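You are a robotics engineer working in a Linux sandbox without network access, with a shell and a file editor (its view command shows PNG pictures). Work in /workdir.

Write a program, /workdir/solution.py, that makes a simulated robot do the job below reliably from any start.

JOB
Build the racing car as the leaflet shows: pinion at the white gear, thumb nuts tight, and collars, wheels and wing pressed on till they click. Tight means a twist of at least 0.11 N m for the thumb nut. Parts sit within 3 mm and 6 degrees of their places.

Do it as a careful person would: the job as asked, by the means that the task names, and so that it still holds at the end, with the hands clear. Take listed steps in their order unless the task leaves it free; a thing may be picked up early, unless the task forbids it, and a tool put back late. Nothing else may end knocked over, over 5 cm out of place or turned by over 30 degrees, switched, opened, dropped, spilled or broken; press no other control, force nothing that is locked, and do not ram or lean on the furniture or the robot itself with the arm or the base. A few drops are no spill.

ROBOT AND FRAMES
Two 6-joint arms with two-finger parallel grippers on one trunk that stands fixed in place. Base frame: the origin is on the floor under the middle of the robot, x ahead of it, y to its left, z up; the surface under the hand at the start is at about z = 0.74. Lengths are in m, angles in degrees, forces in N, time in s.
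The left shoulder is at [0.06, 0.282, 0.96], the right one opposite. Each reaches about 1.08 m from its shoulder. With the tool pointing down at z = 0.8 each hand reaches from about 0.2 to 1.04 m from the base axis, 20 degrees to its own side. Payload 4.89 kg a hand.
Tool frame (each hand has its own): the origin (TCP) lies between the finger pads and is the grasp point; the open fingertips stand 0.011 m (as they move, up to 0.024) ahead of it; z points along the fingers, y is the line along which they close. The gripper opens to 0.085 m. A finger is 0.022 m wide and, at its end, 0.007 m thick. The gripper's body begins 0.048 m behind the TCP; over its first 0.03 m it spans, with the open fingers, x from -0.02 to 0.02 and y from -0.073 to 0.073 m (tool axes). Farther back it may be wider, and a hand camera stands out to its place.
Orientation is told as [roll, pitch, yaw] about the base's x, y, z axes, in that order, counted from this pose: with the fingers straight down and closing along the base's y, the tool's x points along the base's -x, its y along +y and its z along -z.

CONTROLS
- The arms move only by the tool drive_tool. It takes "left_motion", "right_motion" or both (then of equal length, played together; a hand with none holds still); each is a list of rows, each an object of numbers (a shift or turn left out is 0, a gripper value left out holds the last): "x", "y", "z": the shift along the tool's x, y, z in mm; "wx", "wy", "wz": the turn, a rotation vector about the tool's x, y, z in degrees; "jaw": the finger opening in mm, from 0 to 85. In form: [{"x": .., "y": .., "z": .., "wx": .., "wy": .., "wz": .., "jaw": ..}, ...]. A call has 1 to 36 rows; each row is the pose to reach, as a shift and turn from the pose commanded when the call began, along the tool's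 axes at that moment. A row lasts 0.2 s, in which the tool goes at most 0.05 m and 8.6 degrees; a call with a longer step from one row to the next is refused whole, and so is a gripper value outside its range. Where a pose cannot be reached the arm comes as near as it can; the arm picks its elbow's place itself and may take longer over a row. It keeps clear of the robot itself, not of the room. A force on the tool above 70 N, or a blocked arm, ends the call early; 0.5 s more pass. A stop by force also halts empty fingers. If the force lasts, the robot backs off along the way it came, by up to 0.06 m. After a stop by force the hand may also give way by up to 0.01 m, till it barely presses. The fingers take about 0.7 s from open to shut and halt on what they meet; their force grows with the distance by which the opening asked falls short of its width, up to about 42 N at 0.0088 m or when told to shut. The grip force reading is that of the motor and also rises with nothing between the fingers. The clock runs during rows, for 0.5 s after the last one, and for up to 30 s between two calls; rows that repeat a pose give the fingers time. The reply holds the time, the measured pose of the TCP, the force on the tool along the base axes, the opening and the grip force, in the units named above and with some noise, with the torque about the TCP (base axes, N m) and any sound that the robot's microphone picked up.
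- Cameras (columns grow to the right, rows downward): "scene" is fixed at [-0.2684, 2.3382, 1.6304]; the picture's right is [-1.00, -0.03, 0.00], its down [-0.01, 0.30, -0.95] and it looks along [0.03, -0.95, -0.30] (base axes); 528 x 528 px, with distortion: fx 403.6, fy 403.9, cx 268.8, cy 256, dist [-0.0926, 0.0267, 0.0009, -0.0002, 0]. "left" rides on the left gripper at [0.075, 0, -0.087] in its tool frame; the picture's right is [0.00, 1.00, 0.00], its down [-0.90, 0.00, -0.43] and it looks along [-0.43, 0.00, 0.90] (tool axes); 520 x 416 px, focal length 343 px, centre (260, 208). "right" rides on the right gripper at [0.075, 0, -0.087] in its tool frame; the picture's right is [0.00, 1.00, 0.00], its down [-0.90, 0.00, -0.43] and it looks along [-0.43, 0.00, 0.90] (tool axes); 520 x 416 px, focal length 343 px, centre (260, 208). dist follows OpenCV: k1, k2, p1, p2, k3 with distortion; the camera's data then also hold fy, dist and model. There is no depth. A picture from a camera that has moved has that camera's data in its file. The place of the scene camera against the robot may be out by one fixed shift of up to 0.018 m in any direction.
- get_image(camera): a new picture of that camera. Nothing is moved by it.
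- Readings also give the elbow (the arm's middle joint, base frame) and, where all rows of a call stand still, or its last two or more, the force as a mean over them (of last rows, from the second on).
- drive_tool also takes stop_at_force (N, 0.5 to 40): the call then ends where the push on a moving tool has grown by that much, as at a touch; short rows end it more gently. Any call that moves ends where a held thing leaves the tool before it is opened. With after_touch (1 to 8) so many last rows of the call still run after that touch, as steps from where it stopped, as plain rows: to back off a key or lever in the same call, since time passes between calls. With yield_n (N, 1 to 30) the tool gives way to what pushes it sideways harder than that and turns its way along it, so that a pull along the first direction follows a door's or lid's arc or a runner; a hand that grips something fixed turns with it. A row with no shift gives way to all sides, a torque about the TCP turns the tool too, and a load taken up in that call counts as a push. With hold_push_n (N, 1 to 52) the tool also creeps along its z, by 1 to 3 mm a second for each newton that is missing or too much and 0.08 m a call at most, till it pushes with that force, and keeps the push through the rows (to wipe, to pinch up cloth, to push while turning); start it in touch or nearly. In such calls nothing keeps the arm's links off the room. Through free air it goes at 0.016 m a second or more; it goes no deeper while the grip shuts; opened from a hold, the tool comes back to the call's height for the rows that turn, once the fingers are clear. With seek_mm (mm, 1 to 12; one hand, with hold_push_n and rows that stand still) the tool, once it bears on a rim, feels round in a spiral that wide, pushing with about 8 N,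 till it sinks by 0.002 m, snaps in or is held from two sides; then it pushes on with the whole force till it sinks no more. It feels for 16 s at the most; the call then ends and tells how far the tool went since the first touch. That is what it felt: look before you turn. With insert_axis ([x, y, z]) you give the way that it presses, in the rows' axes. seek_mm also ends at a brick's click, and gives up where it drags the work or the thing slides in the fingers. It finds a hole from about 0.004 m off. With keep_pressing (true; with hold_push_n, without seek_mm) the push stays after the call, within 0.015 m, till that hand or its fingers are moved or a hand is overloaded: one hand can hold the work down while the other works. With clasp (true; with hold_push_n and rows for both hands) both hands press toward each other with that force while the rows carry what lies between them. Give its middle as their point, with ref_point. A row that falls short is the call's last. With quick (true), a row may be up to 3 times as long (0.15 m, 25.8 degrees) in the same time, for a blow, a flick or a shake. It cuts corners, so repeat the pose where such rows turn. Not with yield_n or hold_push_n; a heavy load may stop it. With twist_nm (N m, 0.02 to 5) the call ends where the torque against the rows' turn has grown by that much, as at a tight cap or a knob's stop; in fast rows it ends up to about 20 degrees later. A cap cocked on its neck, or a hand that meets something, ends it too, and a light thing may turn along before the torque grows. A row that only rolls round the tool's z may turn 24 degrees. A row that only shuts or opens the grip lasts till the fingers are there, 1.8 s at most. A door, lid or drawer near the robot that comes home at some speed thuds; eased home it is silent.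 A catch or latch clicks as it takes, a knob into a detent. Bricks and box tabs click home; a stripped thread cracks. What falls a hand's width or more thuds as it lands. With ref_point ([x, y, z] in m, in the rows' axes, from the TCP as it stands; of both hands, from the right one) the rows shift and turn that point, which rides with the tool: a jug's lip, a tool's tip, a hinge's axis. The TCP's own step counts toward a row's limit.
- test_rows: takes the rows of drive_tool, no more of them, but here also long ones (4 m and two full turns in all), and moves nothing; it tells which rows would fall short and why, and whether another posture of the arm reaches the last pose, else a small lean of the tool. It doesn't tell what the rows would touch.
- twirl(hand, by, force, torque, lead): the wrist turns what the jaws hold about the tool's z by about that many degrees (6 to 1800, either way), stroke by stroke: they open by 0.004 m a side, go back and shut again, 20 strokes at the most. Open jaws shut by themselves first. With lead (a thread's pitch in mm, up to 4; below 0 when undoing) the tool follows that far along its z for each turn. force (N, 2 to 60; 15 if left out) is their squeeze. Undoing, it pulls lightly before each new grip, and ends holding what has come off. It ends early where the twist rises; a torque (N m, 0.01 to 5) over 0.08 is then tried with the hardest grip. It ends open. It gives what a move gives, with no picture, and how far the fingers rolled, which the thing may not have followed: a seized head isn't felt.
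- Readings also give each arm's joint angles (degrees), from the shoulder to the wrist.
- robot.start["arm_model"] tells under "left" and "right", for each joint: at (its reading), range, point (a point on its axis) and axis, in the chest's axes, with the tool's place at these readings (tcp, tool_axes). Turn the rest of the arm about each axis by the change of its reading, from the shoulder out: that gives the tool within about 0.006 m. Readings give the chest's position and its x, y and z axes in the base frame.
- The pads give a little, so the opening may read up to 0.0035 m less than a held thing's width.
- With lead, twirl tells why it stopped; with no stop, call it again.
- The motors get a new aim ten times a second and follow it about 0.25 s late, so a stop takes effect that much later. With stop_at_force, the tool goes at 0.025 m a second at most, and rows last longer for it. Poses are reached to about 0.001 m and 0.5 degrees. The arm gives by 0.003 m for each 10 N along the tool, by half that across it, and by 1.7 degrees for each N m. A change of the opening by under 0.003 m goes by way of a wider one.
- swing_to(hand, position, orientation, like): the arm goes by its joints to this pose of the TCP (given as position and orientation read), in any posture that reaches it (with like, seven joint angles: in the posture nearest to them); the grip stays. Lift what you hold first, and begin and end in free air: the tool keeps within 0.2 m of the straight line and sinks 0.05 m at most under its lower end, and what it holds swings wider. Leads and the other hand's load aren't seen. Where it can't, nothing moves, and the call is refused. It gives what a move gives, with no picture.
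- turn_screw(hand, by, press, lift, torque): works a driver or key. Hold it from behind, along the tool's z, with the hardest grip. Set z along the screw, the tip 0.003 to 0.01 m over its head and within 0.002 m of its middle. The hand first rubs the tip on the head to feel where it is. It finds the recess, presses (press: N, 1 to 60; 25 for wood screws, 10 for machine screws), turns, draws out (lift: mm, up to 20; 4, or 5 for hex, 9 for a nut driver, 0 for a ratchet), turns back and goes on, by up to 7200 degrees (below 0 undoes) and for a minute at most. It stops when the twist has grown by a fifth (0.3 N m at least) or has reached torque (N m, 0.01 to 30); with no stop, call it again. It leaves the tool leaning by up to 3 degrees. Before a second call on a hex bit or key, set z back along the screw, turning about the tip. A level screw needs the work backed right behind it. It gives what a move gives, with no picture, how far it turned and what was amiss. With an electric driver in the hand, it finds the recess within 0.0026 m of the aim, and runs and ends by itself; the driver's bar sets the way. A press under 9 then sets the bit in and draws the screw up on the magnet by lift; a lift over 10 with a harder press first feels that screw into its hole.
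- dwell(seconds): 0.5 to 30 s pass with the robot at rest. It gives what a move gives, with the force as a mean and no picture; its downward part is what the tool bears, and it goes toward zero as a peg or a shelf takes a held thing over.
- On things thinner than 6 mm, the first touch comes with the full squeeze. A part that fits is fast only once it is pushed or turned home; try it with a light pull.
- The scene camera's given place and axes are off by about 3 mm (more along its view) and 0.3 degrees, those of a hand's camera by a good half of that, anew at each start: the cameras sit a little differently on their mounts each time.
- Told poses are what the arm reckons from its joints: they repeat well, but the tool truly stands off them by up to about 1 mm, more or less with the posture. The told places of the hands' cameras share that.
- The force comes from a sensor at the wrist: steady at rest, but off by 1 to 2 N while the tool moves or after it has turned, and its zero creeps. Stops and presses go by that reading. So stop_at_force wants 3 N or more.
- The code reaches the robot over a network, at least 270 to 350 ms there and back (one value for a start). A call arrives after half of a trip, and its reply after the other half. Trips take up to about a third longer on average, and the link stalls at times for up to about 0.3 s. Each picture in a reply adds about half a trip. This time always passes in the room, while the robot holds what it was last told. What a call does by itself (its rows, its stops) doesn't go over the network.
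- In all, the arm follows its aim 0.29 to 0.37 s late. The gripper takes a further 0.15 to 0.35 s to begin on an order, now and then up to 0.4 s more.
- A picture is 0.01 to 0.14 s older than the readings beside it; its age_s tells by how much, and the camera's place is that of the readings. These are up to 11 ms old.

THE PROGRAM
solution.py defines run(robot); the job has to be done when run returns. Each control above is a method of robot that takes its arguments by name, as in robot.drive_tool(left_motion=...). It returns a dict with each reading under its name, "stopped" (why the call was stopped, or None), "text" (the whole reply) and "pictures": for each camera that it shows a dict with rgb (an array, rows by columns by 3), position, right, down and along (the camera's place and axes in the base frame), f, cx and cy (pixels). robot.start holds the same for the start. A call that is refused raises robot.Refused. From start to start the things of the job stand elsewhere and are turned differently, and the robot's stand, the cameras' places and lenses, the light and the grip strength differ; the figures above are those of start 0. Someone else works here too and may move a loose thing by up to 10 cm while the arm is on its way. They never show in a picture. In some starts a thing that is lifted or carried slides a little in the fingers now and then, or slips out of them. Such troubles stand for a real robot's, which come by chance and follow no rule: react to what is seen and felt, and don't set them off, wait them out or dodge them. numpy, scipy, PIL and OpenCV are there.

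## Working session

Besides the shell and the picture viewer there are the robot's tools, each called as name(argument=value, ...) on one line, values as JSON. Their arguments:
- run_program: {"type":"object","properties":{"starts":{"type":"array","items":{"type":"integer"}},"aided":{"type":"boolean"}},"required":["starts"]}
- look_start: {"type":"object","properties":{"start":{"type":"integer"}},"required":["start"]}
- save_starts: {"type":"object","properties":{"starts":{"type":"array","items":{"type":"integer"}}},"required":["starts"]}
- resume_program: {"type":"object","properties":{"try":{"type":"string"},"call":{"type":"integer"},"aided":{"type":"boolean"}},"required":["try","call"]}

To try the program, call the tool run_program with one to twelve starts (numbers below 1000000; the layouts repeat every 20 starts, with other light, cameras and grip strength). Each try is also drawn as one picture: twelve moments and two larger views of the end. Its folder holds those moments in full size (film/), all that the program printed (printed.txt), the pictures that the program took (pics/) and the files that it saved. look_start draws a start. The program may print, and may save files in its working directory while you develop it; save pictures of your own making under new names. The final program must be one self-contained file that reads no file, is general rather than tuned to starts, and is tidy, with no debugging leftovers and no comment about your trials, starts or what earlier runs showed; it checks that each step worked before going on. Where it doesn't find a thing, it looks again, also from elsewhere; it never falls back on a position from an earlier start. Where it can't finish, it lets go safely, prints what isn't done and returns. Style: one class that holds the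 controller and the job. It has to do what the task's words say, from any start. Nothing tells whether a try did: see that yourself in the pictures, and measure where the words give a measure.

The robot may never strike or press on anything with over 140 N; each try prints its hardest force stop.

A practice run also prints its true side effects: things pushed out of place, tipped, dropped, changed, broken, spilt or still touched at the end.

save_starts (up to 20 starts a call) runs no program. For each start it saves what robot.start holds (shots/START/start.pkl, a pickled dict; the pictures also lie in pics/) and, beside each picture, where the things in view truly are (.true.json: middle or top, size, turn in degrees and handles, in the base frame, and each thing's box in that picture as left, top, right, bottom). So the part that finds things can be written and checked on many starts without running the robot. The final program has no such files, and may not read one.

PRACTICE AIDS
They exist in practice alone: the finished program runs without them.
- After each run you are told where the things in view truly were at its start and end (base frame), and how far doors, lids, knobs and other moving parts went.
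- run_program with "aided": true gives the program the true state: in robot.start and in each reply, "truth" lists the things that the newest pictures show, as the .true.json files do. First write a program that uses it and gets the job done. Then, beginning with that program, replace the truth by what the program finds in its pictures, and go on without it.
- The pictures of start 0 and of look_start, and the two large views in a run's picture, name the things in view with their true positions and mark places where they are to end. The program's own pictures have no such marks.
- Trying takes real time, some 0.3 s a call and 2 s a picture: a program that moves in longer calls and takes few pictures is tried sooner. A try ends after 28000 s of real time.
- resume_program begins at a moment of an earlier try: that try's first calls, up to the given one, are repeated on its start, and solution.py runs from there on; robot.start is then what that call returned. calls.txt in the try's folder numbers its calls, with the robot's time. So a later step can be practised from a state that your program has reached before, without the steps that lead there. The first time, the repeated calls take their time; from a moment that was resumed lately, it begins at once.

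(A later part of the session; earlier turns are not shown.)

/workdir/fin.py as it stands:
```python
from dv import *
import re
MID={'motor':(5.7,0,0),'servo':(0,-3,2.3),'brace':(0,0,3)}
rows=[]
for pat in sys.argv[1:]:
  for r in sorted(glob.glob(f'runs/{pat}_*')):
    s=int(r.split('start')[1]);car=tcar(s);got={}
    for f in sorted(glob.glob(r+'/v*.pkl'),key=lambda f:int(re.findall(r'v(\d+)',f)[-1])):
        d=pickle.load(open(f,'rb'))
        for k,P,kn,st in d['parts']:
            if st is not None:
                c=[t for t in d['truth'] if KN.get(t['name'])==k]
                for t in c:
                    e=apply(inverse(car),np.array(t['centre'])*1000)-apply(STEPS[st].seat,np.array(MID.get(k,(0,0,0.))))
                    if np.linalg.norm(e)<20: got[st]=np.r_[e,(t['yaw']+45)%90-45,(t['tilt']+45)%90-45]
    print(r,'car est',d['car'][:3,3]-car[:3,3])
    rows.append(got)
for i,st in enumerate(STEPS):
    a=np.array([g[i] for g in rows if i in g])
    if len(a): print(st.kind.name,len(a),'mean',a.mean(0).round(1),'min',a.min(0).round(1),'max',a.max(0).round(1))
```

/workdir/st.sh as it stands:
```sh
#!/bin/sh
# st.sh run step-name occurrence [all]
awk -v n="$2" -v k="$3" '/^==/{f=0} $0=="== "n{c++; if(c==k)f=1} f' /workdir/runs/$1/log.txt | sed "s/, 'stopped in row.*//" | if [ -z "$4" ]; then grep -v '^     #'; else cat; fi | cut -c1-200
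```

run_program(starts=[174,176,177,180,181,182,183,184,185,187], aided=true)

```text
start 174: the program ran to its end; ended at 1294 s after 412 calls; force stops 0; side effects: none; picture: runs/023_start174/film.png
truly, at the start (base frame, m): electric motor middle [0.443, 0.054, 0.758], turned 163.0 degrees; steering servo middle [0.671, 0.323, 0.755], turned 77.0 degrees; radio receiver middle [0.869, 0.258, 0.747], turned -142.0 degrees; speed controller middle [0.632, -0.155, 0.75], turned 65.0 degrees; flat battery middle [0.643, -0.24, 0.749], turned -84.0 degrees; battery brace middle [0.562, -0.425, 0.746], turned 88.0 degrees; foam bumper middle [0.601, 0.343, 0.748], turned -103.0 degrees; rear wing middle [0.758, 0.226, 0.753], turned -95.0 degrees; thumb nut middle [0.734, -0.297, 0.745], turned 101.0 degrees; post collar middle [0.587, 0.212, 0.744], turned 53.0 degrees; narrow foam wheel middle [0.442, 0.12, 0.765], turned 146.0 degrees; wide foam wheel middle [0.741, 0.067, 0.765], turned 178.0 degrees; thumb nut middle [0.847, -0.357, 0.745], turned -175.0 degrees; post collar middle [0.501, -0.206, 0.744], turned -99.0 degrees; narrow foam wheel middle [0.501, -0.254, 0.765], turned -17.0 degrees; wide foam wheel middle [0.724, -0.209, 0.765], turned 11.0 degrees
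truly, at the end (base frame, m): electric motor middle [0.706, -0.046, 0.787], turned -90.0 degrees; steering servo middle [0.563, -0.041, 0.783], turned -90.0 degrees; radio receiver middle [0.602, -0.019, 0.775], turned -90.0 degrees; speed controller middle [0.602, -0.06, 0.778], turned 90.0 degrees; flat battery middle [0.652, -0.04, 0.777], turned 90.0 degrees; battery brace middle [0.652, -0.04, 0.792], turned -90.0 degrees; foam bumper middle [0.504, -0.041, 0.775], turned 90.0 degrees; rear wing middle [0.755, -0.04, 0.823], turned -90.0 degrees; thumb nut middle [0.652, -0.095, 0.797], turned 25.0 degrees; wide foam wheel middle [0.73, 0.025, 0.783], turned -180.0 degrees; thumb nut middle [0.651, 0.015, 0.797], turned 75.0 degrees; narrow foam wheel middle [0.535, -0.11, 0.783], turned 0.0 degrees; wide foam wheel middle [0.731, -0.105, 0.783], turned 0.0 degrees; bump stop middle [0.6, -0.498, 0.746], turned -90.0 degrees; threaded collar middle [0.6, -0.56, 0.744], turned -90.0 degrees; chock middle [0.502, -0.254, 0.744], turned -107.0 degrees
controller ok DROP search
collar ok pick-failed gone search
wing ok jam
The car is built.

start 176: the program ran to its end; ended at 1171 s after 340 calls; force stops 0; side effects: none; picture: runs/023_start176/film.png
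truly, at the start (base frame, m): electric motor middle [0.713, 0.227, 0.758], turned -137.0 degrees; steering servo middle [0.618, 0.29, 0.755], turned 66.0 degrees; radio receiver middle [0.577, 0.046, 0.747], turned -69.0 degrees; speed controller middle [0.488, -0.28, 0.75], turned -9.0 degrees; flat battery middle [0.482, -0.091, 0.749], turned -146.0 degrees; battery brace middle [0.46, -0.415, 0.746], turned 160.0 degrees; foam bumper middle [0.464, 0.063, 0.748], turned -97.0 degrees; rear wing middle [0.773, 0.12, 0.753], turned -90.0 degrees; thumb nut middle [0.803, -0.359, 0.745], turned -91.0 degrees; post collar middle [0.511, 0.102, 0.744], turned 38.0 degrees; narrow foam wheel middle [0.577, 0.171, 0.765], turned 166.0 degrees; wide foam wheel middle [0.703, 0.106, 0.765], turned 152.0 degrees; thumb nut middle [0.751, -0.466, 0.745], turned -49.0 degrees; post collar middle [0.543, -0.325, 0.744], turned -119.0 degrees; narrow foam wheel middle [0.564, -0.254, 0.765], turned -7.0 degrees; wide foam wheel middle [0.68, -0.269, 0.765], turned -23.0 degrees
truly, at the end (base frame, m): electric motor middle [0.706, -0.096, 0.787], turned -90.0 degrees; radio receiver middle [0.602, -0.069, 0.775], turned -90.0 degrees; speed controller middle [0.601, -0.11, 0.778], turned -90.0 degrees; flat battery middle [0.652, -0.091, 0.777], turned 90.0 degrees; battery brace middle [0.652, -0.09, 0.792], turned 90.0 degrees; rear wing middle [0.755, -0.09, 0.823], turned -90.0 degrees; thumb nut middle [0.652, -0.145, 0.797], turned 137.0 degrees; wide foam wheel middle [0.731, -0.026, 0.783], turned 180.0 degrees; thumb nut middle [0.652, -0.035, 0.797], turned -114.0 degrees; narrow foam wheel middle [0.535, -0.159, 0.783], turned 0.0 degrees; wide foam wheel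 middle [0.73, -0.155, 0.783], turned 0.0 degrees; bump stop middle [0.6, -0.548, 0.746], turned -90.0 degrees; threaded collar middle [0.6, -0.61, 0.744], turned -90.0 degrees; chock middle [0.563, -0.254, 0.744], turned -96.0 degrees; shock body middle [0.624, -0.675, 0.762], turned -90.0 degrees; spring cup middle [0.67, -0.548, 0.746], turned -90.0 degrees
receiver ok pick-failed gone search
The car is built.

start 177: the program ran to its end; ended at 1092 s after 340 calls; force stops 0; side effects: none; picture: runs/023_start177/film.png
truly, at the start (base frame, m): electric motor middle [0.536, 0.189, 0.758], turned -56.0 degrees; steering servo middle [0.707, 0.443, 0.755], turned 2.0 degrees; radio receiver middle [0.556, 0.384, 0.747], turned -125.0 degrees; speed controller middle [0.373, 0.015, 0.75], turned -111.0 degrees; flat battery middle [0.69, -0.067, 0.749], turned -17.0 degrees; battery brace middle [0.616, -0.21, 0.746], turned 11.0 degrees; foam bumper middle [0.782, 0.384, 0.748], turned -19.0 degrees; rear wing middle [0.755, 0.228, 0.753], turned -84.0 degrees; thumb nut middle [0.606, -0.286, 0.745], turned 23.0 degrees; post collar middle [0.468, 0.243, 0.744], turned -91.0 degrees; narrow foam wheel middle [0.569, 0.29, 0.765], turned -173.0 degrees; wide foam wheel middle [0.654, 0.18, 0.765], turned 175.0 degrees; thumb nut middle [0.776, -0.197, 0.745], turned 28.0 degrees; post collar middle [0.624, -0.339, 0.744], turned 107.0 degrees; narrow foam wheel middle [0.579, -0.137, 0.765], turned 1.0 degrees; wide foam wheel middle [0.694, -0.145, 0.765], turned 3.0 degrees
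truly, at the end (base frame, m): electric motor middle [0.706, 0.054, 0.787], turned -90.0 degrees; steering servo middle [0.563, 0.06, 0.783], turned -90.0 degrees; radio receiver middle [0.601, 0.081, 0.775], turned -90.0 degrees; speed controller middle [0.601, 0.039, 0.778], turned -90.0 degrees; flat battery middle [0.652, 0.06, 0.777], turned -90.0 degrees; battery brace middle [0.652, 0.059, 0.792], turned 89.0 degrees; foam bumper middle [0.504, 0.06, 0.775], turned -90.0 degrees; rear wing middle [0.755, 0.059, 0.823], turned -90.0 degrees; thumb nut middle [0.652, 0.115, 0.797], turned -63.0 degrees; narrow foam wheel middle [0.535, 0.129, 0.783], turned 180.0 degrees; wide foam wheel middle [0.73, 0.124, 0.783], turned 180.0 degrees; thumb nut middle [0.651, 0.005, 0.797], turned -46.0 degrees; narrow foam wheel middle [0.534, -0.009, 0.783], turned 0.0 degrees; wide foam wheel middle [0.73, -0.005, 0.783], turned 0.0 degrees; shock body middle [0.624, -0.525, 0.762], turned -90.0 degrees; threaded collar middle [0.6, -0.46, 0.744], turned -90.0 degrees
motor ok pick-failed gone search
The car is built.

start 180: the program ran to its end; ended at 1146 s after 326 calls; force stops 0; side effects: none; picture: runs/023_start180/film.png
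truly, at the start (base frame, m): electric motor middle [0.756, 0.263, 0.758], turned -116.0 degrees; steering servo middle [0.684, 0.335, 0.755], turned 44.0 degrees; radio receiver middle [0.795, 0.088, 0.747], turned 12.0 degrees; speed controller middle [0.502, -0.113, 0.75], turned 149.0 degrees; flat battery middle [0.79, -0.158, 0.749], turned 85.0 degrees; battery brace middle [0.829, -0.402, 0.746], turned 160.0 degrees; foam bumper middle [0.886, 0.304, 0.748], turned -54.0 degrees; rear wing middle [0.871, 0.166, 0.753], turned -91.0 degrees; thumb nut middle [0.719, -0.234, 0.745], turned 96.0 degrees; post collar middle [0.699, 0.216, 0.744], turned 159.0 degrees; narrow foam wheel middle [0.562, 0.131, 0.765], turned -151.0 degrees; wide foam wheel middle [0.803, 0.152, 0.765], turned -161.0 degrees; thumb nut middle [0.902, -0.321, 0.745], turned -119.0 degrees; post collar middle [0.668, -0.362, 0.744], turned -175.0 degrees; narrow foam wheel middle [0.561, -0.171, 0.765], turned -10.0 degrees; wide foam wheel middle [0.797, -0.251, 0.765], turned 10.0 degrees
truly, at the end (base frame, m): electric motor middle [0.806, -0.046, 0.787], turned -90.0 degrees; speed controller middle [0.702, -0.06, 0.778], turned -90.0 degrees; flat battery middle [0.752, -0.04, 0.777], turned -90.0 degrees; battery brace middle [0.752, -0.041, 0.792], turned 90.0 degrees; foam bumper middle [0.604, -0.041, 0.775], turned -90.0 degrees; rear wing middle [0.855, -0.041, 0.823], turned -90.0 degrees; thumb nut middle [0.751, -0.095, 0.797], turned -44.0 degrees; narrow foam wheel middle [0.635, 0.029, 0.783], turned 180.0 degrees; wide foam wheel middle [0.83, 0.024, 0.783], turned 180.0 degrees; thumb nut middle [0.752, 0.015, 0.797], turned 174.0 degrees; narrow foam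 wheel middle [0.634, -0.109, 0.783], turned 0.0 degrees; wide foam wheel middle [0.83, -0.105, 0.783], turned 0.0 degrees; bump stop middle [0.7, -0.498, 0.746], turned -90.0 degrees; threaded collar middle [0.7, -0.56, 0.744], turned -90.0 degrees
bumper ok jam
The car is built.

start 181: the program ran to its end; ended at 1150 s after 330 calls; force stops 0; side effects: none; picture: runs/023_start181/film.png
truly, at the start (base frame, m): electric motor middle [0.684, -0.244, 0.758], turned -66.0 degrees; steering servo middle [0.897, 0.234, 0.755], turned -14.0 degrees; radio receiver middle [0.493, 0.002, 0.747], turned -60.0 degrees; speed controller middle [0.817, -0.391, 0.75], turned -40.0 degrees; flat battery middle [0.484, -0.397, 0.749], turned -122.0 degrees; battery brace middle [0.475, -0.209, 0.746], turned 126.0 degrees; foam bumper middle [0.714, 0.262, 0.748], turned -22.0 degrees; rear wing middle [0.823, 0.12, 0.753], turned -90.0 degrees; thumb nut middle [0.71, -0.375, 0.745], turned -104.0 degrees; post collar middle [0.698, 0.17, 0.744], turned 14.0 degrees; narrow foam wheel middle [0.586, 0.017, 0.765], turned 166.0 degrees; wide foam wheel middle [0.754, 0.152, 0.765], turned -160.0 degrees; thumb nut middle [0.778, -0.498, 0.745], turned -118.0 degrees; post collar middle [0.627, -0.385, 0.744], turned 62.0 degrees; narrow foam wheel middle [0.704, -0.322, 0.765], turned 4.0 degrees; wide foam wheel middle [0.772, -0.262, 0.765], turned -24.0 degrees
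truly, at the end (base frame, m): electric motor middle [0.756, -0.095, 0.787], turned -90.0 degrees; radio receiver middle [0.652, -0.069, 0.775], turned -90.0 degrees; speed controller middle [0.651, -0.11, 0.778], turned -90.0 degrees; flat battery middle [0.702, -0.09, 0.777], turned 90.0 degrees; battery brace middle [0.702, -0.091, 0.792], turned -90.0 degrees; foam bumper middle [0.554, -0.089, 0.775], turned -90.0 degrees; rear wing middle [0.805, -0.091, 0.823], turned -90.0 degrees; thumb nut middle [0.701, -0.145, 0.797], turned 84.0 degrees; narrow foam wheel middle [0.584, -0.159, 0.783], turned 0.0 degrees; wide foam wheel middle [0.78, -0.026, 0.783], turned 180.0 degrees; thumb nut middle [0.702, -0.035, 0.797], turned 122.0 degrees; narrow foam wheel middle [0.585, -0.02, 0.783], turned 180.0 degrees; wide foam wheel middle [0.78, -0.155, 0.783], turned 0.0 degrees; bump stop middle [0.65, -0.548, 0.746], turned -90.0 degrees; threaded collar middle [0.65, -0.61, 0.744], turned -90.0 degrees; shock body middle [0.674, -0.675, 0.762], turned -90.0 degrees
The car is built.

start 182: the program ran to its end; ended at 1104 s after 323 calls; force stops 0; side effects: none; picture: runs/023_start182/film.png
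truly, at the start (base frame, m): electric motor middle [0.673, 0.129, 0.758], turned -134.0 degrees; radio receiver middle [0.61, 0.292, 0.747], turned 87.0 degrees; speed controller middle [0.525, -0.304, 0.75], turned 58.0 degrees; flat battery middle [0.74, -0.094, 0.749], turned 69.0 degrees; battery brace middle [0.735, -0.34, 0.746], turned -177.0 degrees; foam bumper middle [0.717, 0.367, 0.748], turned 9.0 degrees; rear wing middle [0.773, 0.22, 0.753], turned -90.0 degrees; thumb nut middle [0.646, -0.139, 0.745], turned 110.0 degrees; narrow foam wheel middle [0.498, 0.118, 0.765], turned 152.0 degrees; wide foam wheel middle [0.71, 0.215, 0.765], turned 180.0 degrees; thumb nut middle [0.753, -0.285, 0.745], turned 49.0 degrees; post collar middle [0.474, -0.244, 0.744], turned 119.0 degrees; narrow foam wheel middle [0.528, -0.18, 0.765], turned -31.0 degrees; wide foam wheel middle [0.712, -0.203, 0.765], turned 5.0 degrees; chock middle [0.64, 0.215, 0.744], turned -90.0 degrees; chock middle [0.71, 0.215, 0.744], turned -90.0 degrees
truly, at the end (base frame, m): electric motor middle [0.706, 0.004, 0.787], turned -90.0 degrees; steering servo middle [0.562, 0.009, 0.783], turned -90.0 degrees; radio receiver middle [0.601, 0.03, 0.775], turned -90.0 degrees; speed controller middle [0.601, -0.011, 0.778], turned 90.0 degrees; flat battery middle [0.651, 0.01, 0.777], turned -90.0 degrees; battery brace middle [0.652, 0.01, 0.792], turned -90.0 degrees; foam bumper middle [0.503, 0.01, 0.775], turned -90.0 degrees; rear wing middle [0.754, 0.009, 0.823], turned -90.0 degrees; thumb nut middle [0.651, -0.045, 0.797], turned -26.0 degrees; narrow foam wheel middle [0.535, 0.079, 0.783], turned 180.0 degrees; wide foam wheel middle [0.73, 0.074, 0.783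], turned 180.0 degrees; thumb nut middle [0.652, 0.065, 0.797], turned -6.0 degrees; narrow foam wheel middle [0.534, -0.059, 0.783], turned 0.0 degrees; wide foam wheel middle [0.73, -0.055, 0.783], turned 0.0 degrees; bump stop middle [0.6, -0.448, 0.746], turned -90.0 degrees; threaded collar middle [0.6, -0.51, 0.744], turned -90.0 degrees
The car is built.

start 183: the program ran to its end; ended at 1111 s after 314 calls; force stops 0; side effects: none; picture: runs/023_start183/film.png
truly, at the start (base frame, m): electric motor middle [0.517, 0.301, 0.758], turned -106.0 degrees; steering servo middle [0.432, 0.155, 0.755], turned -136.0 degrees; radio receiver middle [0.857, 0.263, 0.747], turned 107.0 degrees; speed controller middle [0.404, -0.269, 0.75], turned 9.0 degrees; flat battery middle [0.636, -0.409, 0.749], turned -139.0 degrees; battery brace middle [0.391, -0.176, 0.746], turned 16.0 degrees; foam bumper middle [0.633, 0.349, 0.748], turned -8.0 degrees; rear wing middle [0.766, 0.179, 0.753], turned -92.0 degrees; post collar middle [0.548, 0.188, 0.744], turned -89.0 degrees; narrow foam wheel middle [0.506, 0.095, 0.765], turned -180.0 degrees; wide foam wheel middle [0.7, 0.212, 0.765], turned 172.0 degrees; thumb nut middle [0.709, -0.321, 0.745], turned 24.0 degrees; post collar middle [0.545, -0.241, 0.744], turned -124.0 degrees; narrow foam wheel middle [0.652, -0.232, 0.765], turned -1.0 degrees; wide foam wheel middle [0.73, -0.186, 0.765], turned 7.0 degrees; chock middle [0.506, 0.095, 0.744], turned -90.0 degrees
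truly, at the end (base frame, m): electric motor middle [0.705, -0.046, 0.787], turned -91.0 degrees; radio receiver middle [0.602, -0.019, 0.775], turned -90.0 degrees; speed controller middle [0.601, -0.061, 0.778], turned -90.0 degrees; flat battery middle [0.652, -0.04, 0.777], turned 90.0 degrees; battery brace middle [0.652, -0.04, 0.792], turned -91.0 degrees; foam bumper middle [0.503, -0.041, 0.775], turned -90.0 degrees; rear wing middle [0.755, -0.041, 0.823], turned -90.0 degrees; thumb nut middle [0.652, 0.015, 0.797], turned 40.0 degrees; narrow foam wheel middle [0.535, 0.029, 0.783], turned 180.0 degrees; wide foam wheel middle [0.73, 0.024, 0.783], turned 180.0 degrees; thumb nut middle [0.651, -0.095, 0.797], turned -52.0 degrees; wide foam wheel middle [0.73, -0.105, 0.783], turned 0.0 degrees; bump stop middle [0.6, -0.498, 0.746], turned -90.0 degrees; threaded collar middle [0.6, -0.56, 0.744], turned -90.0 degrees; shock body middle [0.624, -0.625, 0.762], turned -90.0 degrees; shock rest middle [0.61, -0.625, 0.752], turned -90.0 degrees
The car is built.

start 184: the program ran to its end; ended at 1118 s after 333 calls; force stops 0; side effects: none; picture: runs/023_start184/film.png
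truly, at the start (base frame, m): electric motor middle [0.897, -0.208, 0.758], turned -120.0 degrees; steering servo middle [0.574, -0.085, 0.755], turned -15.0 degrees; radio receiver middle [0.678, 0.023, 0.747], turned 157.0 degrees; speed controller middle [0.643, -0.246, 0.75], turned -129.0 degrees; flat battery middle [0.72, -0.182, 0.749], turned -89.0 degrees; battery brace middle [0.824, -0.418, 0.746], turned -108.0 degrees; foam bumper middle [0.577, 0.179, 0.748], turned 2.0 degrees; rear wing middle [0.923, 0.12, 0.753], turned -90.0 degrees; thumb nut middle [0.892, -0.394, 0.745], turned -103.0 degrees; post collar middle [0.672, 0.118, 0.744], turned 177.0 degrees; narrow foam wheel middle [0.616, 0.072, 0.765], turned -144.0 degrees; wide foam wheel middle [0.865, 0.092, 0.765], turned 174.0 degrees; thumb nut middle [0.975, -0.411, 0.745], turned -127.0 degrees; post collar middle [0.732, -0.413, 0.744], turned -2.0 degrees; narrow foam wheel middle [0.738, -0.288, 0.765], turned -5.0 degrees; wide foam wheel middle [0.876, -0.295, 0.765], turned -16.0 degrees
truly, at the end (base frame, m): electric motor middle [0.856, -0.095, 0.787], turned -90.0 degrees; steering servo middle [0.713, -0.09, 0.783], turned -90.0 degrees; speed controller middle [0.752, -0.11, 0.778], turned 90.0 degrees; flat battery middle [0.803, -0.09, 0.777], turned 90.0 degrees; battery brace middle [0.803, -0.091, 0.792], turned 90.0 degrees; foam bumper middle [0.655, -0.089, 0.775], turned -90.0 degrees; rear wing middle [0.905, -0.091, 0.823], turned -90.0 degrees; thumb nut middle [0.802, -0.145, 0.797], turned 149.0 degrees; narrow foam wheel middle [0.686, -0.02, 0.783], turned 180.0 degrees; wide foam wheel middle [0.881, -0.026, 0.783], turned 180.0 degrees; thumb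 nut middle [0.803, -0.035, 0.797], turned -142.0 degrees; narrow foam wheel middle [0.685, -0.158, 0.783], turned 0.0 degrees; wide foam wheel middle [0.88, -0.155, 0.783], turned 0.0 degrees
nut ok relay
The car is built.

start 185: the program ran to its end; ended at 1467 s after 493 calls; force stops 0; side effects: none; picture: runs/023_start185/film.png
truly, at the start (base frame, m): electric motor middle [0.488, 0.164, 0.758], turned 20.0 degrees; steering servo middle [0.54, 0.051, 0.755], turned 137.0 degrees; radio receiver middle [0.993, 0.271, 0.747], turned -121.0 degrees; speed controller middle [0.845, -0.378, 0.75], turned -58.0 degrees; flat battery middle [0.604, -0.318, 0.749], turned 106.0 degrees; battery brace middle [0.815, -0.299, 0.746], turned 174.0 degrees; foam bumper middle [0.614, 0.339, 0.748], turned 168.0 degrees; rear wing middle [0.867, 0.258, 0.753], turned -90.0 degrees; thumb nut middle [0.749, -0.253, 0.745], turned -7.0 degrees; post collar middle [0.669, 0.263, 0.744], turned -120.0 degrees; narrow foam wheel middle [0.712, 0.158, 0.765], turned -177.0 degrees; wide foam wheel middle [0.806, 0.197, 0.765], turned 156.0 degrees; thumb nut middle [0.735, -0.105, 0.745], turned -149.0 degrees; post collar middle [0.461, -0.136, 0.744], turned -17.0 degrees; narrow foam wheel middle [0.758, -0.168, 0.765], turned 18.0 degrees; wide foam wheel middle [0.676, -0.111, 0.765], turned -36.0 degrees
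truly, at the end (base frame, m): electric motor middle [0.806, 0.005, 0.787], turned -90.0 degrees; steering servo middle [0.663, 0.01, 0.783], turned -90.0 degrees; radio receiver middle [0.702, 0.031, 0.775], turned -90.0 degrees; speed controller middle [0.702, -0.011, 0.778], turned -90.0 degrees; flat battery middle [0.752, 0.01, 0.777], turned -90.0 degrees; battery brace middle [0.752, 0.009, 0.792], turned 89.0 degrees; foam bumper middle [0.604, 0.01, 0.775], turned 90.0 degrees; rear wing middle [0.855, 0.009, 0.823], turned -90.0 degrees; thumb nut middle [0.752, 0.065, 0.797], turned -75.0 degrees; narrow foam wheel middle [0.635, 0.08, 0.783], turned 180.0 degrees; wide foam wheel middle [0.831, 0.074, 0.783], turned 180.0 degrees; thumb nut middle [0.752, -0.045, 0.797], turned 140.0 degrees; narrow foam wheel middle [0.635, -0.059, 0.783], turned 0.0 degrees; wide foam wheel middle [0.83, -0.055, 0.783], turned 0.0 degrees; bump stop middle [0.7, -0.448, 0.746], turned -90.0 degrees; threaded collar middle [0.7, -0.51, 0.744], turned -90.0 degrees
receiver ok relay
nut ok jam2
wing ok regrip
The car is built.

start 187: the program ran to its end; ended at 1165 s after 345 calls; force stops 0; side effects: none; picture: runs/023_start187/film.png
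truly, at the start (base frame, m): electric motor middle [0.759, 0.381, 0.758], turned 80.0 degrees; steering servo middle [0.582, 0.12, 0.755], turned 85.0 degrees; radio receiver middle [0.518, 0.301, 0.747], turned -91.0 degrees; speed controller middle [0.737, -0.183, 0.75], turned 88.0 degrees; flat battery middle [0.768, -0.102, 0.749], turned 167.0 degrees; battery brace middle [0.742, -0.367, 0.746], turned 156.0 degrees; foam bumper middle [0.726, 0.119, 0.748], turned -159.0 degrees; rear wing middle [0.871, 0.243, 0.753], turned -90.0 degrees; thumb nut middle [0.89, -0.227, 0.745], turned 162.0 degrees; narrow foam wheel middle [0.665, 0.202, 0.765], turned -171.0 degrees; wide foam wheel middle [0.802, 0.248, 0.765], turned 174.0 degrees; thumb nut middle [0.852, -0.379, 0.745], turned -51.0 degrees; post collar middle [0.566, -0.256, 0.744], turned -15.0 degrees; narrow foam wheel middle [0.659, -0.221, 0.765], turned -18.0 degrees; wide foam wheel middle [0.807, -0.235, 0.765], turned -26.0 degrees; chock middle [0.659, -0.221, 0.744], turned -108.0 degrees
truly, at the end (base frame, m): electric motor middle [0.806, 0.004, 0.787], turned -90.0 degrees; steering servo middle [0.663, 0.011, 0.783], turned -91.0 degrees; speed controller middle [0.701, -0.01, 0.778], turned 89.0 degrees; flat battery middle [0.752, 0.009, 0.777], turned 89.0 degrees; battery brace middle [0.752, 0.009, 0.792], turned -91.0 degrees; rear wing middle [0.855, 0.009, 0.823], turned -90.0 degrees; thumb nut middle [0.751, -0.045, 0.797], turned 98.0 degrees; narrow foam wheel middle [0.636, 0.081, 0.783], turned 179.0 degrees; wide foam wheel middle [0.831, 0.074, 0.783], turned 179.0 degrees; thumb nut middle [0.753, 0.065, 0.797], turned -167.0 degrees; wide foam wheel middle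 [0.83, -0.056, 0.783], turned -1.0 degrees; bump stop middle [0.7, -0.448, 0.746], turned -90.0 degrees; threaded collar middle [0.7, -0.51, 0.744], turned -90.0 degrees; shock body middle [0.724, -0.575, 0.762], turned -90.0 degrees
battery ok pick-failed gone search
The car is built.
```

```bash
cd /workdir && python fin.py 023 && cp -r src src_023 && ./st.sh 023_start185 nut 1 all | head -80
```

```text
runs/023_start174 car est [-1.08  0.75  0.5 ]
runs/023_start176 car est [ 0.32  0.01 -0.35]
runs/023_start177 car est [-0.44  0.03 -0.15]
runs/023_start180 car est [-1.03 -0.54 -0.19]
runs/023_start181 car est [-1.34  0.88 -0.64]
runs/023_start182 car est [-1.03 -0.06  0.24]
runs/023_start183 car est [-0.69  0.12  0.29]
runs/023_start184 car est [ 0.53 -0.23 -0.48]
runs/023_start185 car est [-0.21 -0.13 -0.18]
runs/023_start187 car est [-0.77 -0.61  0.41]
motor 10 mean [ 0.  -0.1  0.1 -0.1  2.2] min [-0.7 -1.   0.1 -1.   0. ] max [ 0.3  0.   0.1  0.  22. ]
controller 10 mean [ 0.1 -0.6  0.3 -0.1  0. ] min [-0.3 -1.   0.3 -1.   0. ] max [0.7 0.  0.3 0.  0. ]
receiver 10 mean [-0.1 -0.3 -0.  -0.1  0. ] min [-0.2 -1.  -0.  -1.   0. ] max [ 0.8  0.  -0.   0.   0. ]
servo 10 mean [ 0.1 -0.2 -0.  -0.1  0. ] min [-1. -1. -0. -1.  0.] max [ 1.  0. -0.  0.  0.]
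battery 10 mean [ 0.2  0.   0.3 -0.1  0. ] min [ 0.  -1.   0.3 -1.   0. ] max [1.  1.  0.3 0.  0. ]
brace 10 mean [ 0.6  0.1  0.8 -0.4  0. ] min [ 0.   0.   0.8 -1.   0. ] max [1.  1.  0.8 0.  0. ]
nut 10 mean [ 0.  -0.6  1.3 -7.5  0. ] min [ -0.   -1.    1.3 -44.    0. ] max [ 0.   0.   1.3 44.   0. ]
nut 10 mean [ 0.   0.1  1.3 11.4  0. ] min [  0.   -1.    1.3 -24.    0. ] max [ 0.   1.   1.3 40.   0. ]
bumper 10 mean [-0.1 -0.1 -0.1 -0.1  0. ] min [-2.  -1.  -0.1 -1.   0. ] max [ 1.   1.  -0.1  0.   0. ]
collar 10 mean [ 0.7 -0.1  0.3 -3.6  0. ] min [ -0.   -1.    0.3 -29.    0. ] max [ 2.   0.   0.3 34.   0. ]
collar 10 mean [  0.7   0.    0.3 -17.8   0. ] min [ -0.    0.    0.3 -45.    0. ] max [ 2.   0.   0.3 31.   0. ]
narrow 10 mean [-0.6 -0.6  0.3 -0.1  0. ] min [-1.5 -1.   0.3 -1.   0. ] max [0.5 0.  0.3 0.  0. ]
narrow 10 mean [ 0.1  0.1  0.3 -0.1  0. ] min [-1.5 -1.   0.3 -1.   0. ] max [1.5 1.  0.3 0.  0. ]
wide 10 mean [ 0.1 -0.9  0.3 -0.1  0. ] min [ 0.  -1.   0.3 -1.   0. ] max [1.  0.  0.3 0.  0. ]
wide 10 mean [ 0.9 -0.6  0.3 -0.1  0. ] min [ 0.  -1.   0.3 -1.   0. ] max [1.  0.  0.3 0.  0. ]
== nut
     #131 t=322.4 drive r 19  p=[115.3   8.3  63.8] F=[ 5.7  1.8 -1.1] w=85.2 
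     #132 photo right
   refine True [  0.   -1.   -0.   -0.   -0.  -91.7] 0.58 true-est [ 0.7  1.7 -0.1] yaw -149.0/-91.7 tilt 0
   grip right cost 5.1 w 17 slant 0 relay False cam [ 0.5 -0.9 -0. ] [ 0.   0.  21.8]
     #133 t=325.3 drive r 2  p=[115.3   8.4  63.8] F=[ 6.   2.2 -1.2] w=31.7 
     #134 t=327.0 drive r 3  p=[117.    9.   44.9] F=[ 5.9  1.8 -1. ] w=31.7 
     #135 t=330.1 drive r 11 [8] p=[116.7   8.2  -1.3] F=[-0.1 -0.1 -0.1] w=31.7 
     #136 t=331.9 drive r 2  p=[116.7   8.2  -1.3] F=[-0.2 -0.3  0. ] w=17.5 
     #137 t=334.1 drive r 6 [14] p=[116.3   9.   22.1] F=[ 0.2 -0.1 -0.5] w=17.5 
     #138 t=336.8 drive r 8  p=[55.  25.9 76.9] F=[ 0.2 -0.1  0.1] w=17.5 
     #139 photo right
   find_in_hand [ 0.1 -0.1  0. ] [ 0.   0.1 -0. ] 0.31
     #140 t=339.2 drive r 3 [8] p=[56.1 25.9 67. ] F=[ 0.3  0.  -0.3] w=17.5 
   push at [ 0.7  0.1 -0. ] true-est [0.1 2.3 9.6] yaw -148.0/-90.2 tilt 0
     #141 t=340.9 drive r 3 [8] p=[55.5 25.8 62.1] F=[-0.2 -0.4  0.1] w=17.5 
     #142 t=343.6 drive r 20 [4.2] p=[55.8 26.  56.8] F=[-0.7 -1.  -0.5] w=17.5 {'stopped': 'touch row 10'
     #143 t=346.4 drive r 13 [7] p=[55.9 25.9 55.6] F=[0.1 0.3 1.5] w=17.5 {'stopped': 'touch row 10'
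   pushed True off [0.2 0.  6.5]
   gripforce 44.2
     #144 t=365.8 twirl r 0 [240, 0.14, 0.8] p=[56.4 26.3 55.3] F=[-2.8 -1.   1.3] w=26.4 {'fingers rolled': 240.0, 'strokes': 3}
     #145 t=431.1 twirl r 0 [900, 0.14, 0.8] p=[55.9 25.6 54.3] F=[-2.9 -1.   0.9] w=26.4 {'fingers rolled': 900.0, 'strokes': 7}
     #146 t=432.6 drive r 2 [10] p=[55.7 26.3 57.9] F=[0.  0.3 0. ] w=26.4 
     #147 t=434.0 drive r 2 [6] p=[55.6 26.3 52.9] F=[-0.3  0.5  0.5] w=26.4 
     #148 t=499.8 twirl r 0 [900, 0.14, 0.8] p=[55.9 25.8 51.8] F=[-0.1  0.  -0.4] w=26.4 {'fingers rolled': 900.0, 'strokes': 7}
     #149 t=526.3 twirl r 0 [900, 0.14, 0.8] p=[56.  26.1 51.7] F=[ 3.   1.  -0.8] w=26.4 {'stopped': 'the twist at the wrist rose to the torque asked for', 'fingers rolled': 171.0, 'strokes': 4}
   nutyaw 0.14 True 171.0 [154.0]
     #151 t=528.2 drive r 2 [10] p=[55.8 26.2 55.8] F=[ 0.2  0.3 -0.4] w=26.4 
     #152 t=529.8 drive r 3 [6] p=[55.9 25.9 50.7] F=[ 0.2 -0.1  0.5] w=26.4 
     #153 t=542.9 twirl r 0 [200, 0.26, 0.8] p=[56.  26.3 50.6] F=[-0.6 -0.3  0.6] w=26.4 {'stopped': 'the twist at the wrist rose to the torque asked for', 'fingers rolled': 8.0, 'strokes': 2}
   nutyaw 0.26 True 8.0 [140.0]
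     #155 t=556.7 twirl r 0 [90, 0.14, 0.8] p=[56.1 26.3 50.7] F=[-1.3 -0.8  0.1] w=26.4 {'stopped': 'the twist at the wrist rose to the torque asked for', 'fingers rolled': 0.0, 'strokes': 2}
   nutyaw 0.14 True 0.0 [139.0]
   tight True [ 0.4 -0.4  1.6]
     #157 t=558.6 drive r 2  p=[56.1 26.3 50.7] F=[-1.1 -0.4  0.3] w=26.4 
     #158 t=561.0 drive r 7 [10] p=[56.1 26.  75.3] F=[ 0.2  0.4 -0.1] w=26.4 
     #159 t=562.6 drive r 3  p=[ 56.3  24.7 116.1] F=[ 0.2 -0.3 -0.4] w=26.4 
     #160 photo right
   sits True [-0.5  0.2  0.1 -1.1  2.5  0. ] 0.48 true-est [0.3 0.2 1.5] yaw 139.0/-90.1 tilt 0
```

```bash
cd /workdir && for n in "receiver 1" "nut 2" "wing 1"; do ./st.sh 023_start185 $n | head -30; done; awk '/^==/{print $0, t} /t=/{match($0,/#[0-9]+ t=[0-9.]+/); t=substr($0,RSTART,RLENGTH)}' runs/023_start185/log.txt
```

```text
== receiver
   refine True [-0.2 -0.1  0.   0.  -0.  -0. ] 0.33 true-est [ 0.4 -0.  -0.3] yaw -121.0/-121.6 tilt 0
   grip left cost 16.6 w 31.5 slant 22 relay True cam [-0.6 -0.7 -0.4] [-0.  -0.  21.7]
  !! relay
   refine True [-0.2  0.4  0.   0.  -0.  -0.6] 0.62 true-est [-0.1 -0.5 -0.3] yaw -45.0/-45.6 tilt 0
   grip left cost 6.3 w 20.0 slant 0 relay False cam [-1.  0. -0.] [-0.   0.  24.4]
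   find_in_hand [-0.2 -0.1 -0.1] [-0.   0.1 -0. ] 0.52
   push at [-0.5  0.6  0. ] true-est [-1.4 -2.1 11.4] yaw -90.0/-90.0 tilt 0
   pushed True off [-0.2 -0.1  0. ]
   sits True [-0.1  0.3 -0.2  0.4 -0.3  0.1] 0.61 true-est [0.2 0.3 0.2] yaw -90.0/-90.1 tilt 0
== nut
   refine True [ -0.1  -1.3  -0.   -0.    0.  -54.7] 0.73 true-est [ 0.5  1.4 -0.1] yaw -7.0/-54.7 tilt 0
   grip right cost 5.4 w 17 slant 0 relay False cam [ 0.5 -0.9 -0. ] [ 0.   0.  21.8]
   find_in_hand [-0.1 -0.1  0. ] [-0.   0.2  0. ] 0.29
   push at [ 0.4  0.  -0.1] true-est [-0.1  1.6 10.9] yaw -42.0/-90.1 tilt 1
   pushed False off [ 0.4 -0.2  9. ]
  !! jam
   find_in_hand [-0.  -0.   0.1] [-0.   0.1  0. ] 0.25
   push at [ 0.1  0.6 -0.3] true-est [0.2 1.6 0.3] yaw -42.0/-90.1 tilt 1
   pushed False off [ 0.2  0.9 10.7]
  !! jam
   find_in_hand [0. 0. 0.] [-0.   0.2  0. ] 0.26
   push at [-0.   0.4 -0.5] true-est [ 0.2  1.5 -0. ] yaw -42.0/-90.1 tilt 1
   pushed True off [1.  0.1 6.7]
   gripforce 43.8
   nutyaw 0.14 True 120.0 [-54.0]
   nutyaw 0.26 True 7.0 [-73.0]
   nutyaw 0.14 True 0.0 [-75.0]
   tight True [ 0.6 -1.   2.3]
   sits True [-0.3  0.7  0.1 -0.2  1.4 -0. ] 0.39 true-est [0.2 0.2 1.5] yaw -75.0/-90.1 tilt 0
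== wing
   refine True [-0.3  0.4  0.   0.  -0.   0.2] 0.51 true-est [-0.5 -0.2 -0. ] yaw -90.0/-90.0 tilt 0
   grip left cost 8.2 w 32.0 slant 0 relay False cam [-1.  0. -0.] [ 0.   0.7 23.6]
   find_in_hand [-0.1  0.1  0.1] [-0.   0.1 -0.1] 0.44
   push at [0. 0. 0.] true-est [-1.2 -1.3  9.7] yaw -90.0/-89.9 tilt 10
   pushed True off [-0.   1.2 -2.2]
   find_in_hand [-0.1  0.   0.1] [-0. -0.  0.] 0.44
   push at [-0.2  0.3 -0.1] true-est [-0.5 -0.2  0.8] yaw -90.0/-90.1 tilt 10
   pushed True off [-0.5  0.9 -2.3]
   find_in_hand [-0. -0.  0.] [-0.   0.2 -0.1] 0.44
   push at [-0.2  0.1 -0.1] true-est [-0.2 -0.2  1.3] yaw -90.0/-89.8 tilt 10
   pushed True off [ 0.3  0.6 -2.2]
   find_in_hand [-0.1  0.1  0.1] [-0.  -0.1  0. ] 0.44
   push at [-1.4  0.5  0.1] true-est [-0.4 -0.3  0.8] yaw -90.0/-90.0 tilt 10
   pushed True off [-0.7  0.4 -2.3]
   find_in_hand [ 0.1 -0.1 -0.1] [ 0.   0.3 -0.1] 0.47
   push at [-0.7 -0.  -0.1] true-est [-0.4 -0.   1.3] yaw -90.0/-89.9 tilt 11
   pushed True off [-0.7 -1.  -1.5]
   find_in_hand [-0.1  0.1  0.1] [-0. -0.  0.] 0.42
   push at [-0.9  0.1  0.1] true-est [0.1 0.2 1.1] yaw -91.0/-90.4 tilt 10
   pushed True off [-0.2  1.  -2.6]
   find_in_hand [ 0.  -0.1  0. ] [-0.  0. -0.] 0.45
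   push at [-0.7 -0.2 -0.1] true-est [-0.1 -0.2  1.6] yaw -91.0/-90.3 tilt 11
   pushed True off [ 0.1 -0.5 -1.8]
   find_in_hand [-0.   0.   0.1] [-0.  -0.1  0.1] 0.43
   push at [-1.5 -0.   0. ] true-est [-0.3  0.   1.7] yaw -90.0/-90.2 tilt 11
   pushed True off [ 0.7 -0.4 -1.9]
   find_in_hand [ 0. -0. -0.] [-0.  -0.  -0.1] 0.43
   push at [-2.1 -0.2  0.1] true-est [0.5 0.2 1. ] yaw -91.0/-90.4 tilt 11
   pushed True off [-0.1  0.2 -2.2]
== motor #18 t=28.2
== controller #33 t=89.2
== receiver #50 t=129.5
== servo #80 t=202.7
== battery #96 t=237.9
== brace #113 t=279.2
== nut #129 t=316.9
== nut #159 t=562.6
== bumper #196 t=821.8
== collar #213 t=864.8
== collar #231 t=905.8
== narrow #248 t=946.3
== narrow #266 t=987.7
== wide #285 t=1031.3
== wide #303 t=1073.8
== wing #323 t=1119.3
```

```bash
cd /workdir && ./st.sh 023_start185 wing 1 all | sed -n '1,50p'; echo ...; ./st.sh 023_start185 wing 1 all | tail -50
```

```text
== wing
     #325 t=1126.5 drive l 27  p=[-248.   140.1   74.2] F=[ 3.5 -2.1 -5.1] w=85.2 
     #326 photo left
   refine True [-0.3  0.4  0.   0.  -0.   0.2] 0.51 true-est [-0.5 -0.2 -0. ] yaw -90.0/-90.0 tilt 0
   grip left cost 8.2 w 32.0 slant 0 relay False cam [-1.  0. -0.] [ 0.   0.7 23.6]
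     #327 t=1129.5 drive l 2  p=[-247.9  140.    74.1] F=[ 3.5 -1.9 -5.3] w=46.3 
     #328 t=1131.2 drive l 3  p=[-248.8  141.1   54.1] F=[ 4.3 -1.7 -4.3] w=46.3 
     #329 t=1134.1 drive l 10 [8] p=[-248.3  140.5    9. ] F=[ 0.2  0.5 -0.7] w=46.3 
     #330 t=1136.2 drive l 2  p=[-248.3  140.5    9.1] F=[ 0.1  0.4 -0.9] w=31.9 
     #331 t=1138.4 drive l 6 [14] p=[-248.1  141.1   30.9] F=[-0.2  0.4 -0.5] w=31.9 
     #332 t=1142.9 drive l 17  p=[  0.7 127.2 105. ] F=[-1.3  0.3  0.3] w=31.2 
     #333 photo left
   find_in_hand [-0.1  0.1  0.1] [-0.   0.1 -0.1] 0.44
     #334 t=1145.3 drive l 3 [8] p=[ -0.3 128.6  96.4] F=[ 1.  -0.7  0.1] w=31.2 
   push at [0. 0. 0.] true-est [-1.2 -1.3  9.7] yaw -90.0/-89.9 tilt 10
     #335 t=1146.9 drive l 3 [8] p=[  0.6 127.4  90.1] F=[ 0.4 -0.1  0. ] w=31.2 
     #336 t=1149.1 drive l 16 [3.5999999999999996] p=[ -0.1 128.7  89.6] F=[-0.8  0.2  2. ] w=31.2 {'stopped': 'touch row 7 '
     #337 t=1153.1 drive l 15 [6] p=[  0.1 127.9  79.6] F=[-2.3  0.1  2.4] w=31.2 
     #338 t=1154.9 drive l 4 [12] p=[ -0.2 128.4  77.6] F=[-1.  -2.2  3.1] w=31.2 
     #339 t=1156.5 drive l 3 [12] p=[ -0.2 128.7  77.3] F=[-2.3  0.2  4.4] w=31.2 
     #340 t=1158.2 drive l 3 [12] p=[ -0.1 129.2  76.5] F=[0.2 0.2 6.7] w=31.2 
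     #341 t=1160.0 drive l 4 [12] p=[  0.1 129.5  76. ] F=[ 2.3 -0.4  7.2] w=31.2 
   pushed True off [-0.   1.2 -2.2]
     #342 t=1162.2 drive l 6 [20] p=[ -0.4 127.   91.4] F=[0.2 0.3 0.1] w=31.2 
     #343 photo left
   find_in_hand [-0.1  0.   0.1] [-0. -0.  0.] 0.44
   push at [-0.2  0.3 -0.1] true-est [-0.5 -0.2  0.8] yaw -90.0/-90.1 tilt 10
     #344 t=1164.3 drive l 2 [8] p=[ -0.4 127.8  91.5] F=[-0.2  0.  -0.2] w=31.2 
     #345 t=1166.4 drive l 17 [3.5999999999999996] p=[ -0.1 128.9  89.5] F=[0.2 0.7 0.6] w=31.2 {'stopped': 'touch row 6 '
     #346 t=1170.4 drive l 15 [6] p=[  0.1 128.1  79.5] F=[-2.8  0.8  2.8] w=31.2 
     #347 t=1172.2 drive l 4 [12] p=[ -0.3 128.8  77.4] F=[-3.7 -0.8  2.8] w=31.2 
     #348 t=1173.8 drive l 3 [12] p=[ -0.5 128.8  77. ] F=[-2.4 -0.9  3. ] w=31.2 
     #349 t=1175.4 drive l 3 [12] p=[ -0.3 129.7  75.9] F=[-2.9  0.   3.8] w=31.2 
     #350 t=1176.9 drive l 3 [12] p=[ -0.7 129.5  75.9] F=[-0.2 -2.   5.5] w=31.2 
   pushed True off [-0.5  0.9 -2.3]
     #351 t=1179.1 drive l 6 [20] p=[ -0.4 128.6  92.9] F=[-0.1 -0.4 -0.5] w=31.2 
     #352 photo left
   find_in_hand [-0. -0.  0.] [-0.   0.2 -0.1] 0.44
   push at [-0.2  0.1 -0.1] true-est [-0.2 -0.2  1.3] yaw -90.0/-89.8 tilt 10
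     #353 t=1181.2 drive l 2 [8] p=[ -0.3 129.1  91.6] F=[0.9 1.  0.3] w=31.2 
     #354 t=1183.2 drive l 17 [3.5999999999999996] p=[ -0.2 128.3  89.5] F=[-0.2 -0.6  1.7] w=31.2 {'stopped': 'touch row 6 '
     #355 t=1187.2 drive l 15 [6] p=[ -0.  127.6  79.3] F=[-0.8 -0.5  3.9] w=31.2 
     #356 t=1189.1 drive l 4 [12] p=[ -0.1 128.2  78.1] F=[-2.1  0.1  3.2] w=31.2 
     #357 t=1190.7 drive l 3 [12] p=[ -0.2 128.3  77.5] F=[0.8 0.6 5.8] w=31.2 
     #358 t=1192.4 drive l 4 [12] p=[ -0.2 128.8  76.5] F=[ 1.4 -1.3  7.5] w=31.2 
     #359 t=1194.2 drive l 4 [12] p=[ -0. 129.  76.] F=[1.8 1.4 7.6] w=31.2 
   pushed True off [ 0.3  0.6 -2.2]
     #360 t=1196.5 drive l 6 [20] p=[  0.4 126.9  91.5] F=[ 0.2 -0.4 -1.8] w=31.2 
     #361 photo left
   find_in_hand [-0.1  0.1  0.1] [-0.  -0.1  0. ] 0.44
...
     #456 t=1386.2 drive l 3 [12] p=[  0.6 129.2  77. ] F=[-1.3  4.6  4.2] w=30.7 
     #457 t=1387.9 drive l 3 [12] p=[  0.8 129.4  76.6] F=[-1.4  6.7  4.7] w=30.7 
     #458 t=1389.5 drive l 3 [12] p=[  0.9 129.9  75.6] F=[-0.8  8.9  5.3] w=30.7 
   pushed True off [-0.   0.2 -3. ]
     #459 t=1391.7 drive l 6 [20] p=[  4.5 129.6  94. ] F=[ 0.9  0.5 -1.1] w=30.7 
     #460 photo left
   find_in_hand [ 0.1 -0.  -0. ] [ 0.   0.2 -0.1] 0.43
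   push at [ 2.2  0.6 -0. ] true-est [-0.   0.3  1.5] yaw -91.0/-90.5 tilt 13
     #461 t=1393.8 drive l 2 [8] p=[  1.6 129.   91.7] F=[-0.5 -0.1 -0.8] w=30.7 
     #462 t=1396.1 drive l 17 [3.5999999999999996] p=[  1.7 128.6  89.7] F=[ 0.4 -0.4  1.6] w=30.7 {'stopped': 'touch row 7 '
     #463 t=1399.0 drive l 15 [6] p=[  2.2 129.3  87.9] F=[-2.5  0.8  2.1] w=30.7 {'stopped': 'touch row 10'
     #464 t=1402.5 drive l 12 [6] p=[  2.  129.9  80.2] F=[2.2 0.2 5.1] w=30.7 
     #465 t=1404.5 drive l 5 [12] p=[  2.1 128.   78. ] F=[ 1.6 -0.5  4. ] w=30.7 
     #466 t=1406.1 drive l 3 [12] p=[  2.2 128.5  75.8] F=[-0.6  0.7  2.5] w=30.7 
     #467 t=1407.5 drive l 2 [12] p=[  1.8 128.2  75.9] F=[-1.1 -0.2  2.9] w=30.7 
     #468 t=1408.9 drive l 2 [12] p=[  1.  129.1  74.7] F=[-0.1  1.6  3.3] w=30.7 
   pushed True off [-0.9 -0.  -3.9]
     #469 t=1411.1 drive l 6 [20] p=[  2.4 129.2  95.2] F=[ 0.2  0.2 -1.4] w=30.7 
  !! regrip
     #470 t=1416.6 drive l 20  p=[-164.9 -111.9   35. ] F=[-3.  -0.1  1.7] w=30.7 
     #471 t=1418.8 drive l 6 [8] p=[-164.2 -110.7   15.1] F=[0.5 0.1 0.4] w=30.7 
     #472 t=1420.9 drive l 16 [4] p=[-164.5 -110.6   12.4] F=[-0.7  0.9  1.2] w=30.7 {'stopped': 'touch row 6 '
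     #473 t=1422.7 drive l 2  p=[-164.4 -110.6   12.5] F=[-0.6  0.4 -0.2] w=37.2 
     #474 t=1425.1 drive l 7 [10] p=[-164.3 -111.1   37.2] F=[ 1.  -0.5 -0.4] w=37.2 
     #475 t=1426.8 drive l 3  p=[-164.3 -111.3   77.2] F=[ 0.9  0.5 -1.3] w=37.2 
     #476 t=1428.9 drive l 2  p=[-165.  -110.9   74.4] F=[1.  0.3 0.1] w=84.7 
     #477 photo left
   refine True [ 0.   2.4  0.  -0.  -0.  -0.5] 0.49 true-est [-0.  -1.4 -0. ] yaw 0.0/-0.5 tilt 0
   grip left cost 6.6 w 32.0 slant 0 relay False cam [-1.  0. -0.] [ 0.   0.7 23.6]
     #478 t=1431.8 drive l 2  p=[-165.  -110.9   74.4] F=[ 0.9  0.8 -0.3] w=46.1 
     #479 t=1433.4 drive l 3  p=[-166.6 -111.    53.9] F=[0.7 0.  0.6] w=46.1 
     #480 t=1436.4 drive l 10 [8] p=[-167.1 -110.8    9.4] F=[ 0.9 -0.3 -1.1] w=46.1 
     #481 t=1439.1 drive l 2  p=[-167.  -110.9    9.5] F=[ 0.5 -0.3 -1. ] w=31.9 
     #482 t=1441.3 drive l 6 [14] p=[-166.7 -110.9   31. ] F=[-0.7  0.9 -1. ] w=31.9 
     #483 t=1446.4 drive l 19  p=[  0.9 128.5 106.4] F=[ 0.8 -0.2 -2.2] w=31.9 
     #484 photo left
   find_in_hand [-0.2  0.1 -0.1] [ 0.  -0.2  0.2] 0.47
     #485 t=1448.9 drive l 4 [8] p=[ -0.1 128.4  96.8] F=[ 0.1 -0.4 -0.2] w=31.9 
   push at [0.1 0.4 0. ] true-est [-1.  -0.9 10.5] yaw -90.0/-90.4 tilt 0
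     #486 t=1450.5 drive l 3 [8] p=[  0.2 129.2  90.3] F=[-0.7  0.2 -0.5] w=31.9 
     #487 t=1453.4 drive l 16 [3.5999999999999996] p=[  0.1 129.1  84.6] F=[ 1.1 -0.7 -0.2] w=31.9 {'stopped': 'touch row 10'
     #488 t=1456.2 drive l 9 [6] p=[  0.3 129.2  79.2] F=[0.3 0.8 1.2] w=31.9 {'heard': 'snap'}
   pushed True off [0.2 0.5 0.8]
     #489 t=1458.1 drive l 2  p=[  0.1 129.1  78.8] F=[-0.4  0.1  0.1] w=36.5 
     #490 t=1460.3 drive l 6 [10] p=[ -0.  129.1 103.3] F=[-0.2  0.3 -0.2] w=36.5 
     #491 t=1461.9 drive l 3  p=[  0.2 128.9 144.2] F=[-0.3 -0.2 -0.9] w=36.5 
     #492 photo left
   sits True [ 0.2  0.1  0.6 -1.7 -0.1  0.2] 0.58 true-est [ 0.1 -0.8  0.9] yaw -90.0/-90.1 tilt 0
     #493 t=1467.1 drive l 18  p=[-458.1 -346.   276.7] F=[-1.6  0.8  2.3] w=85.2 
cpu 57.070724193
```

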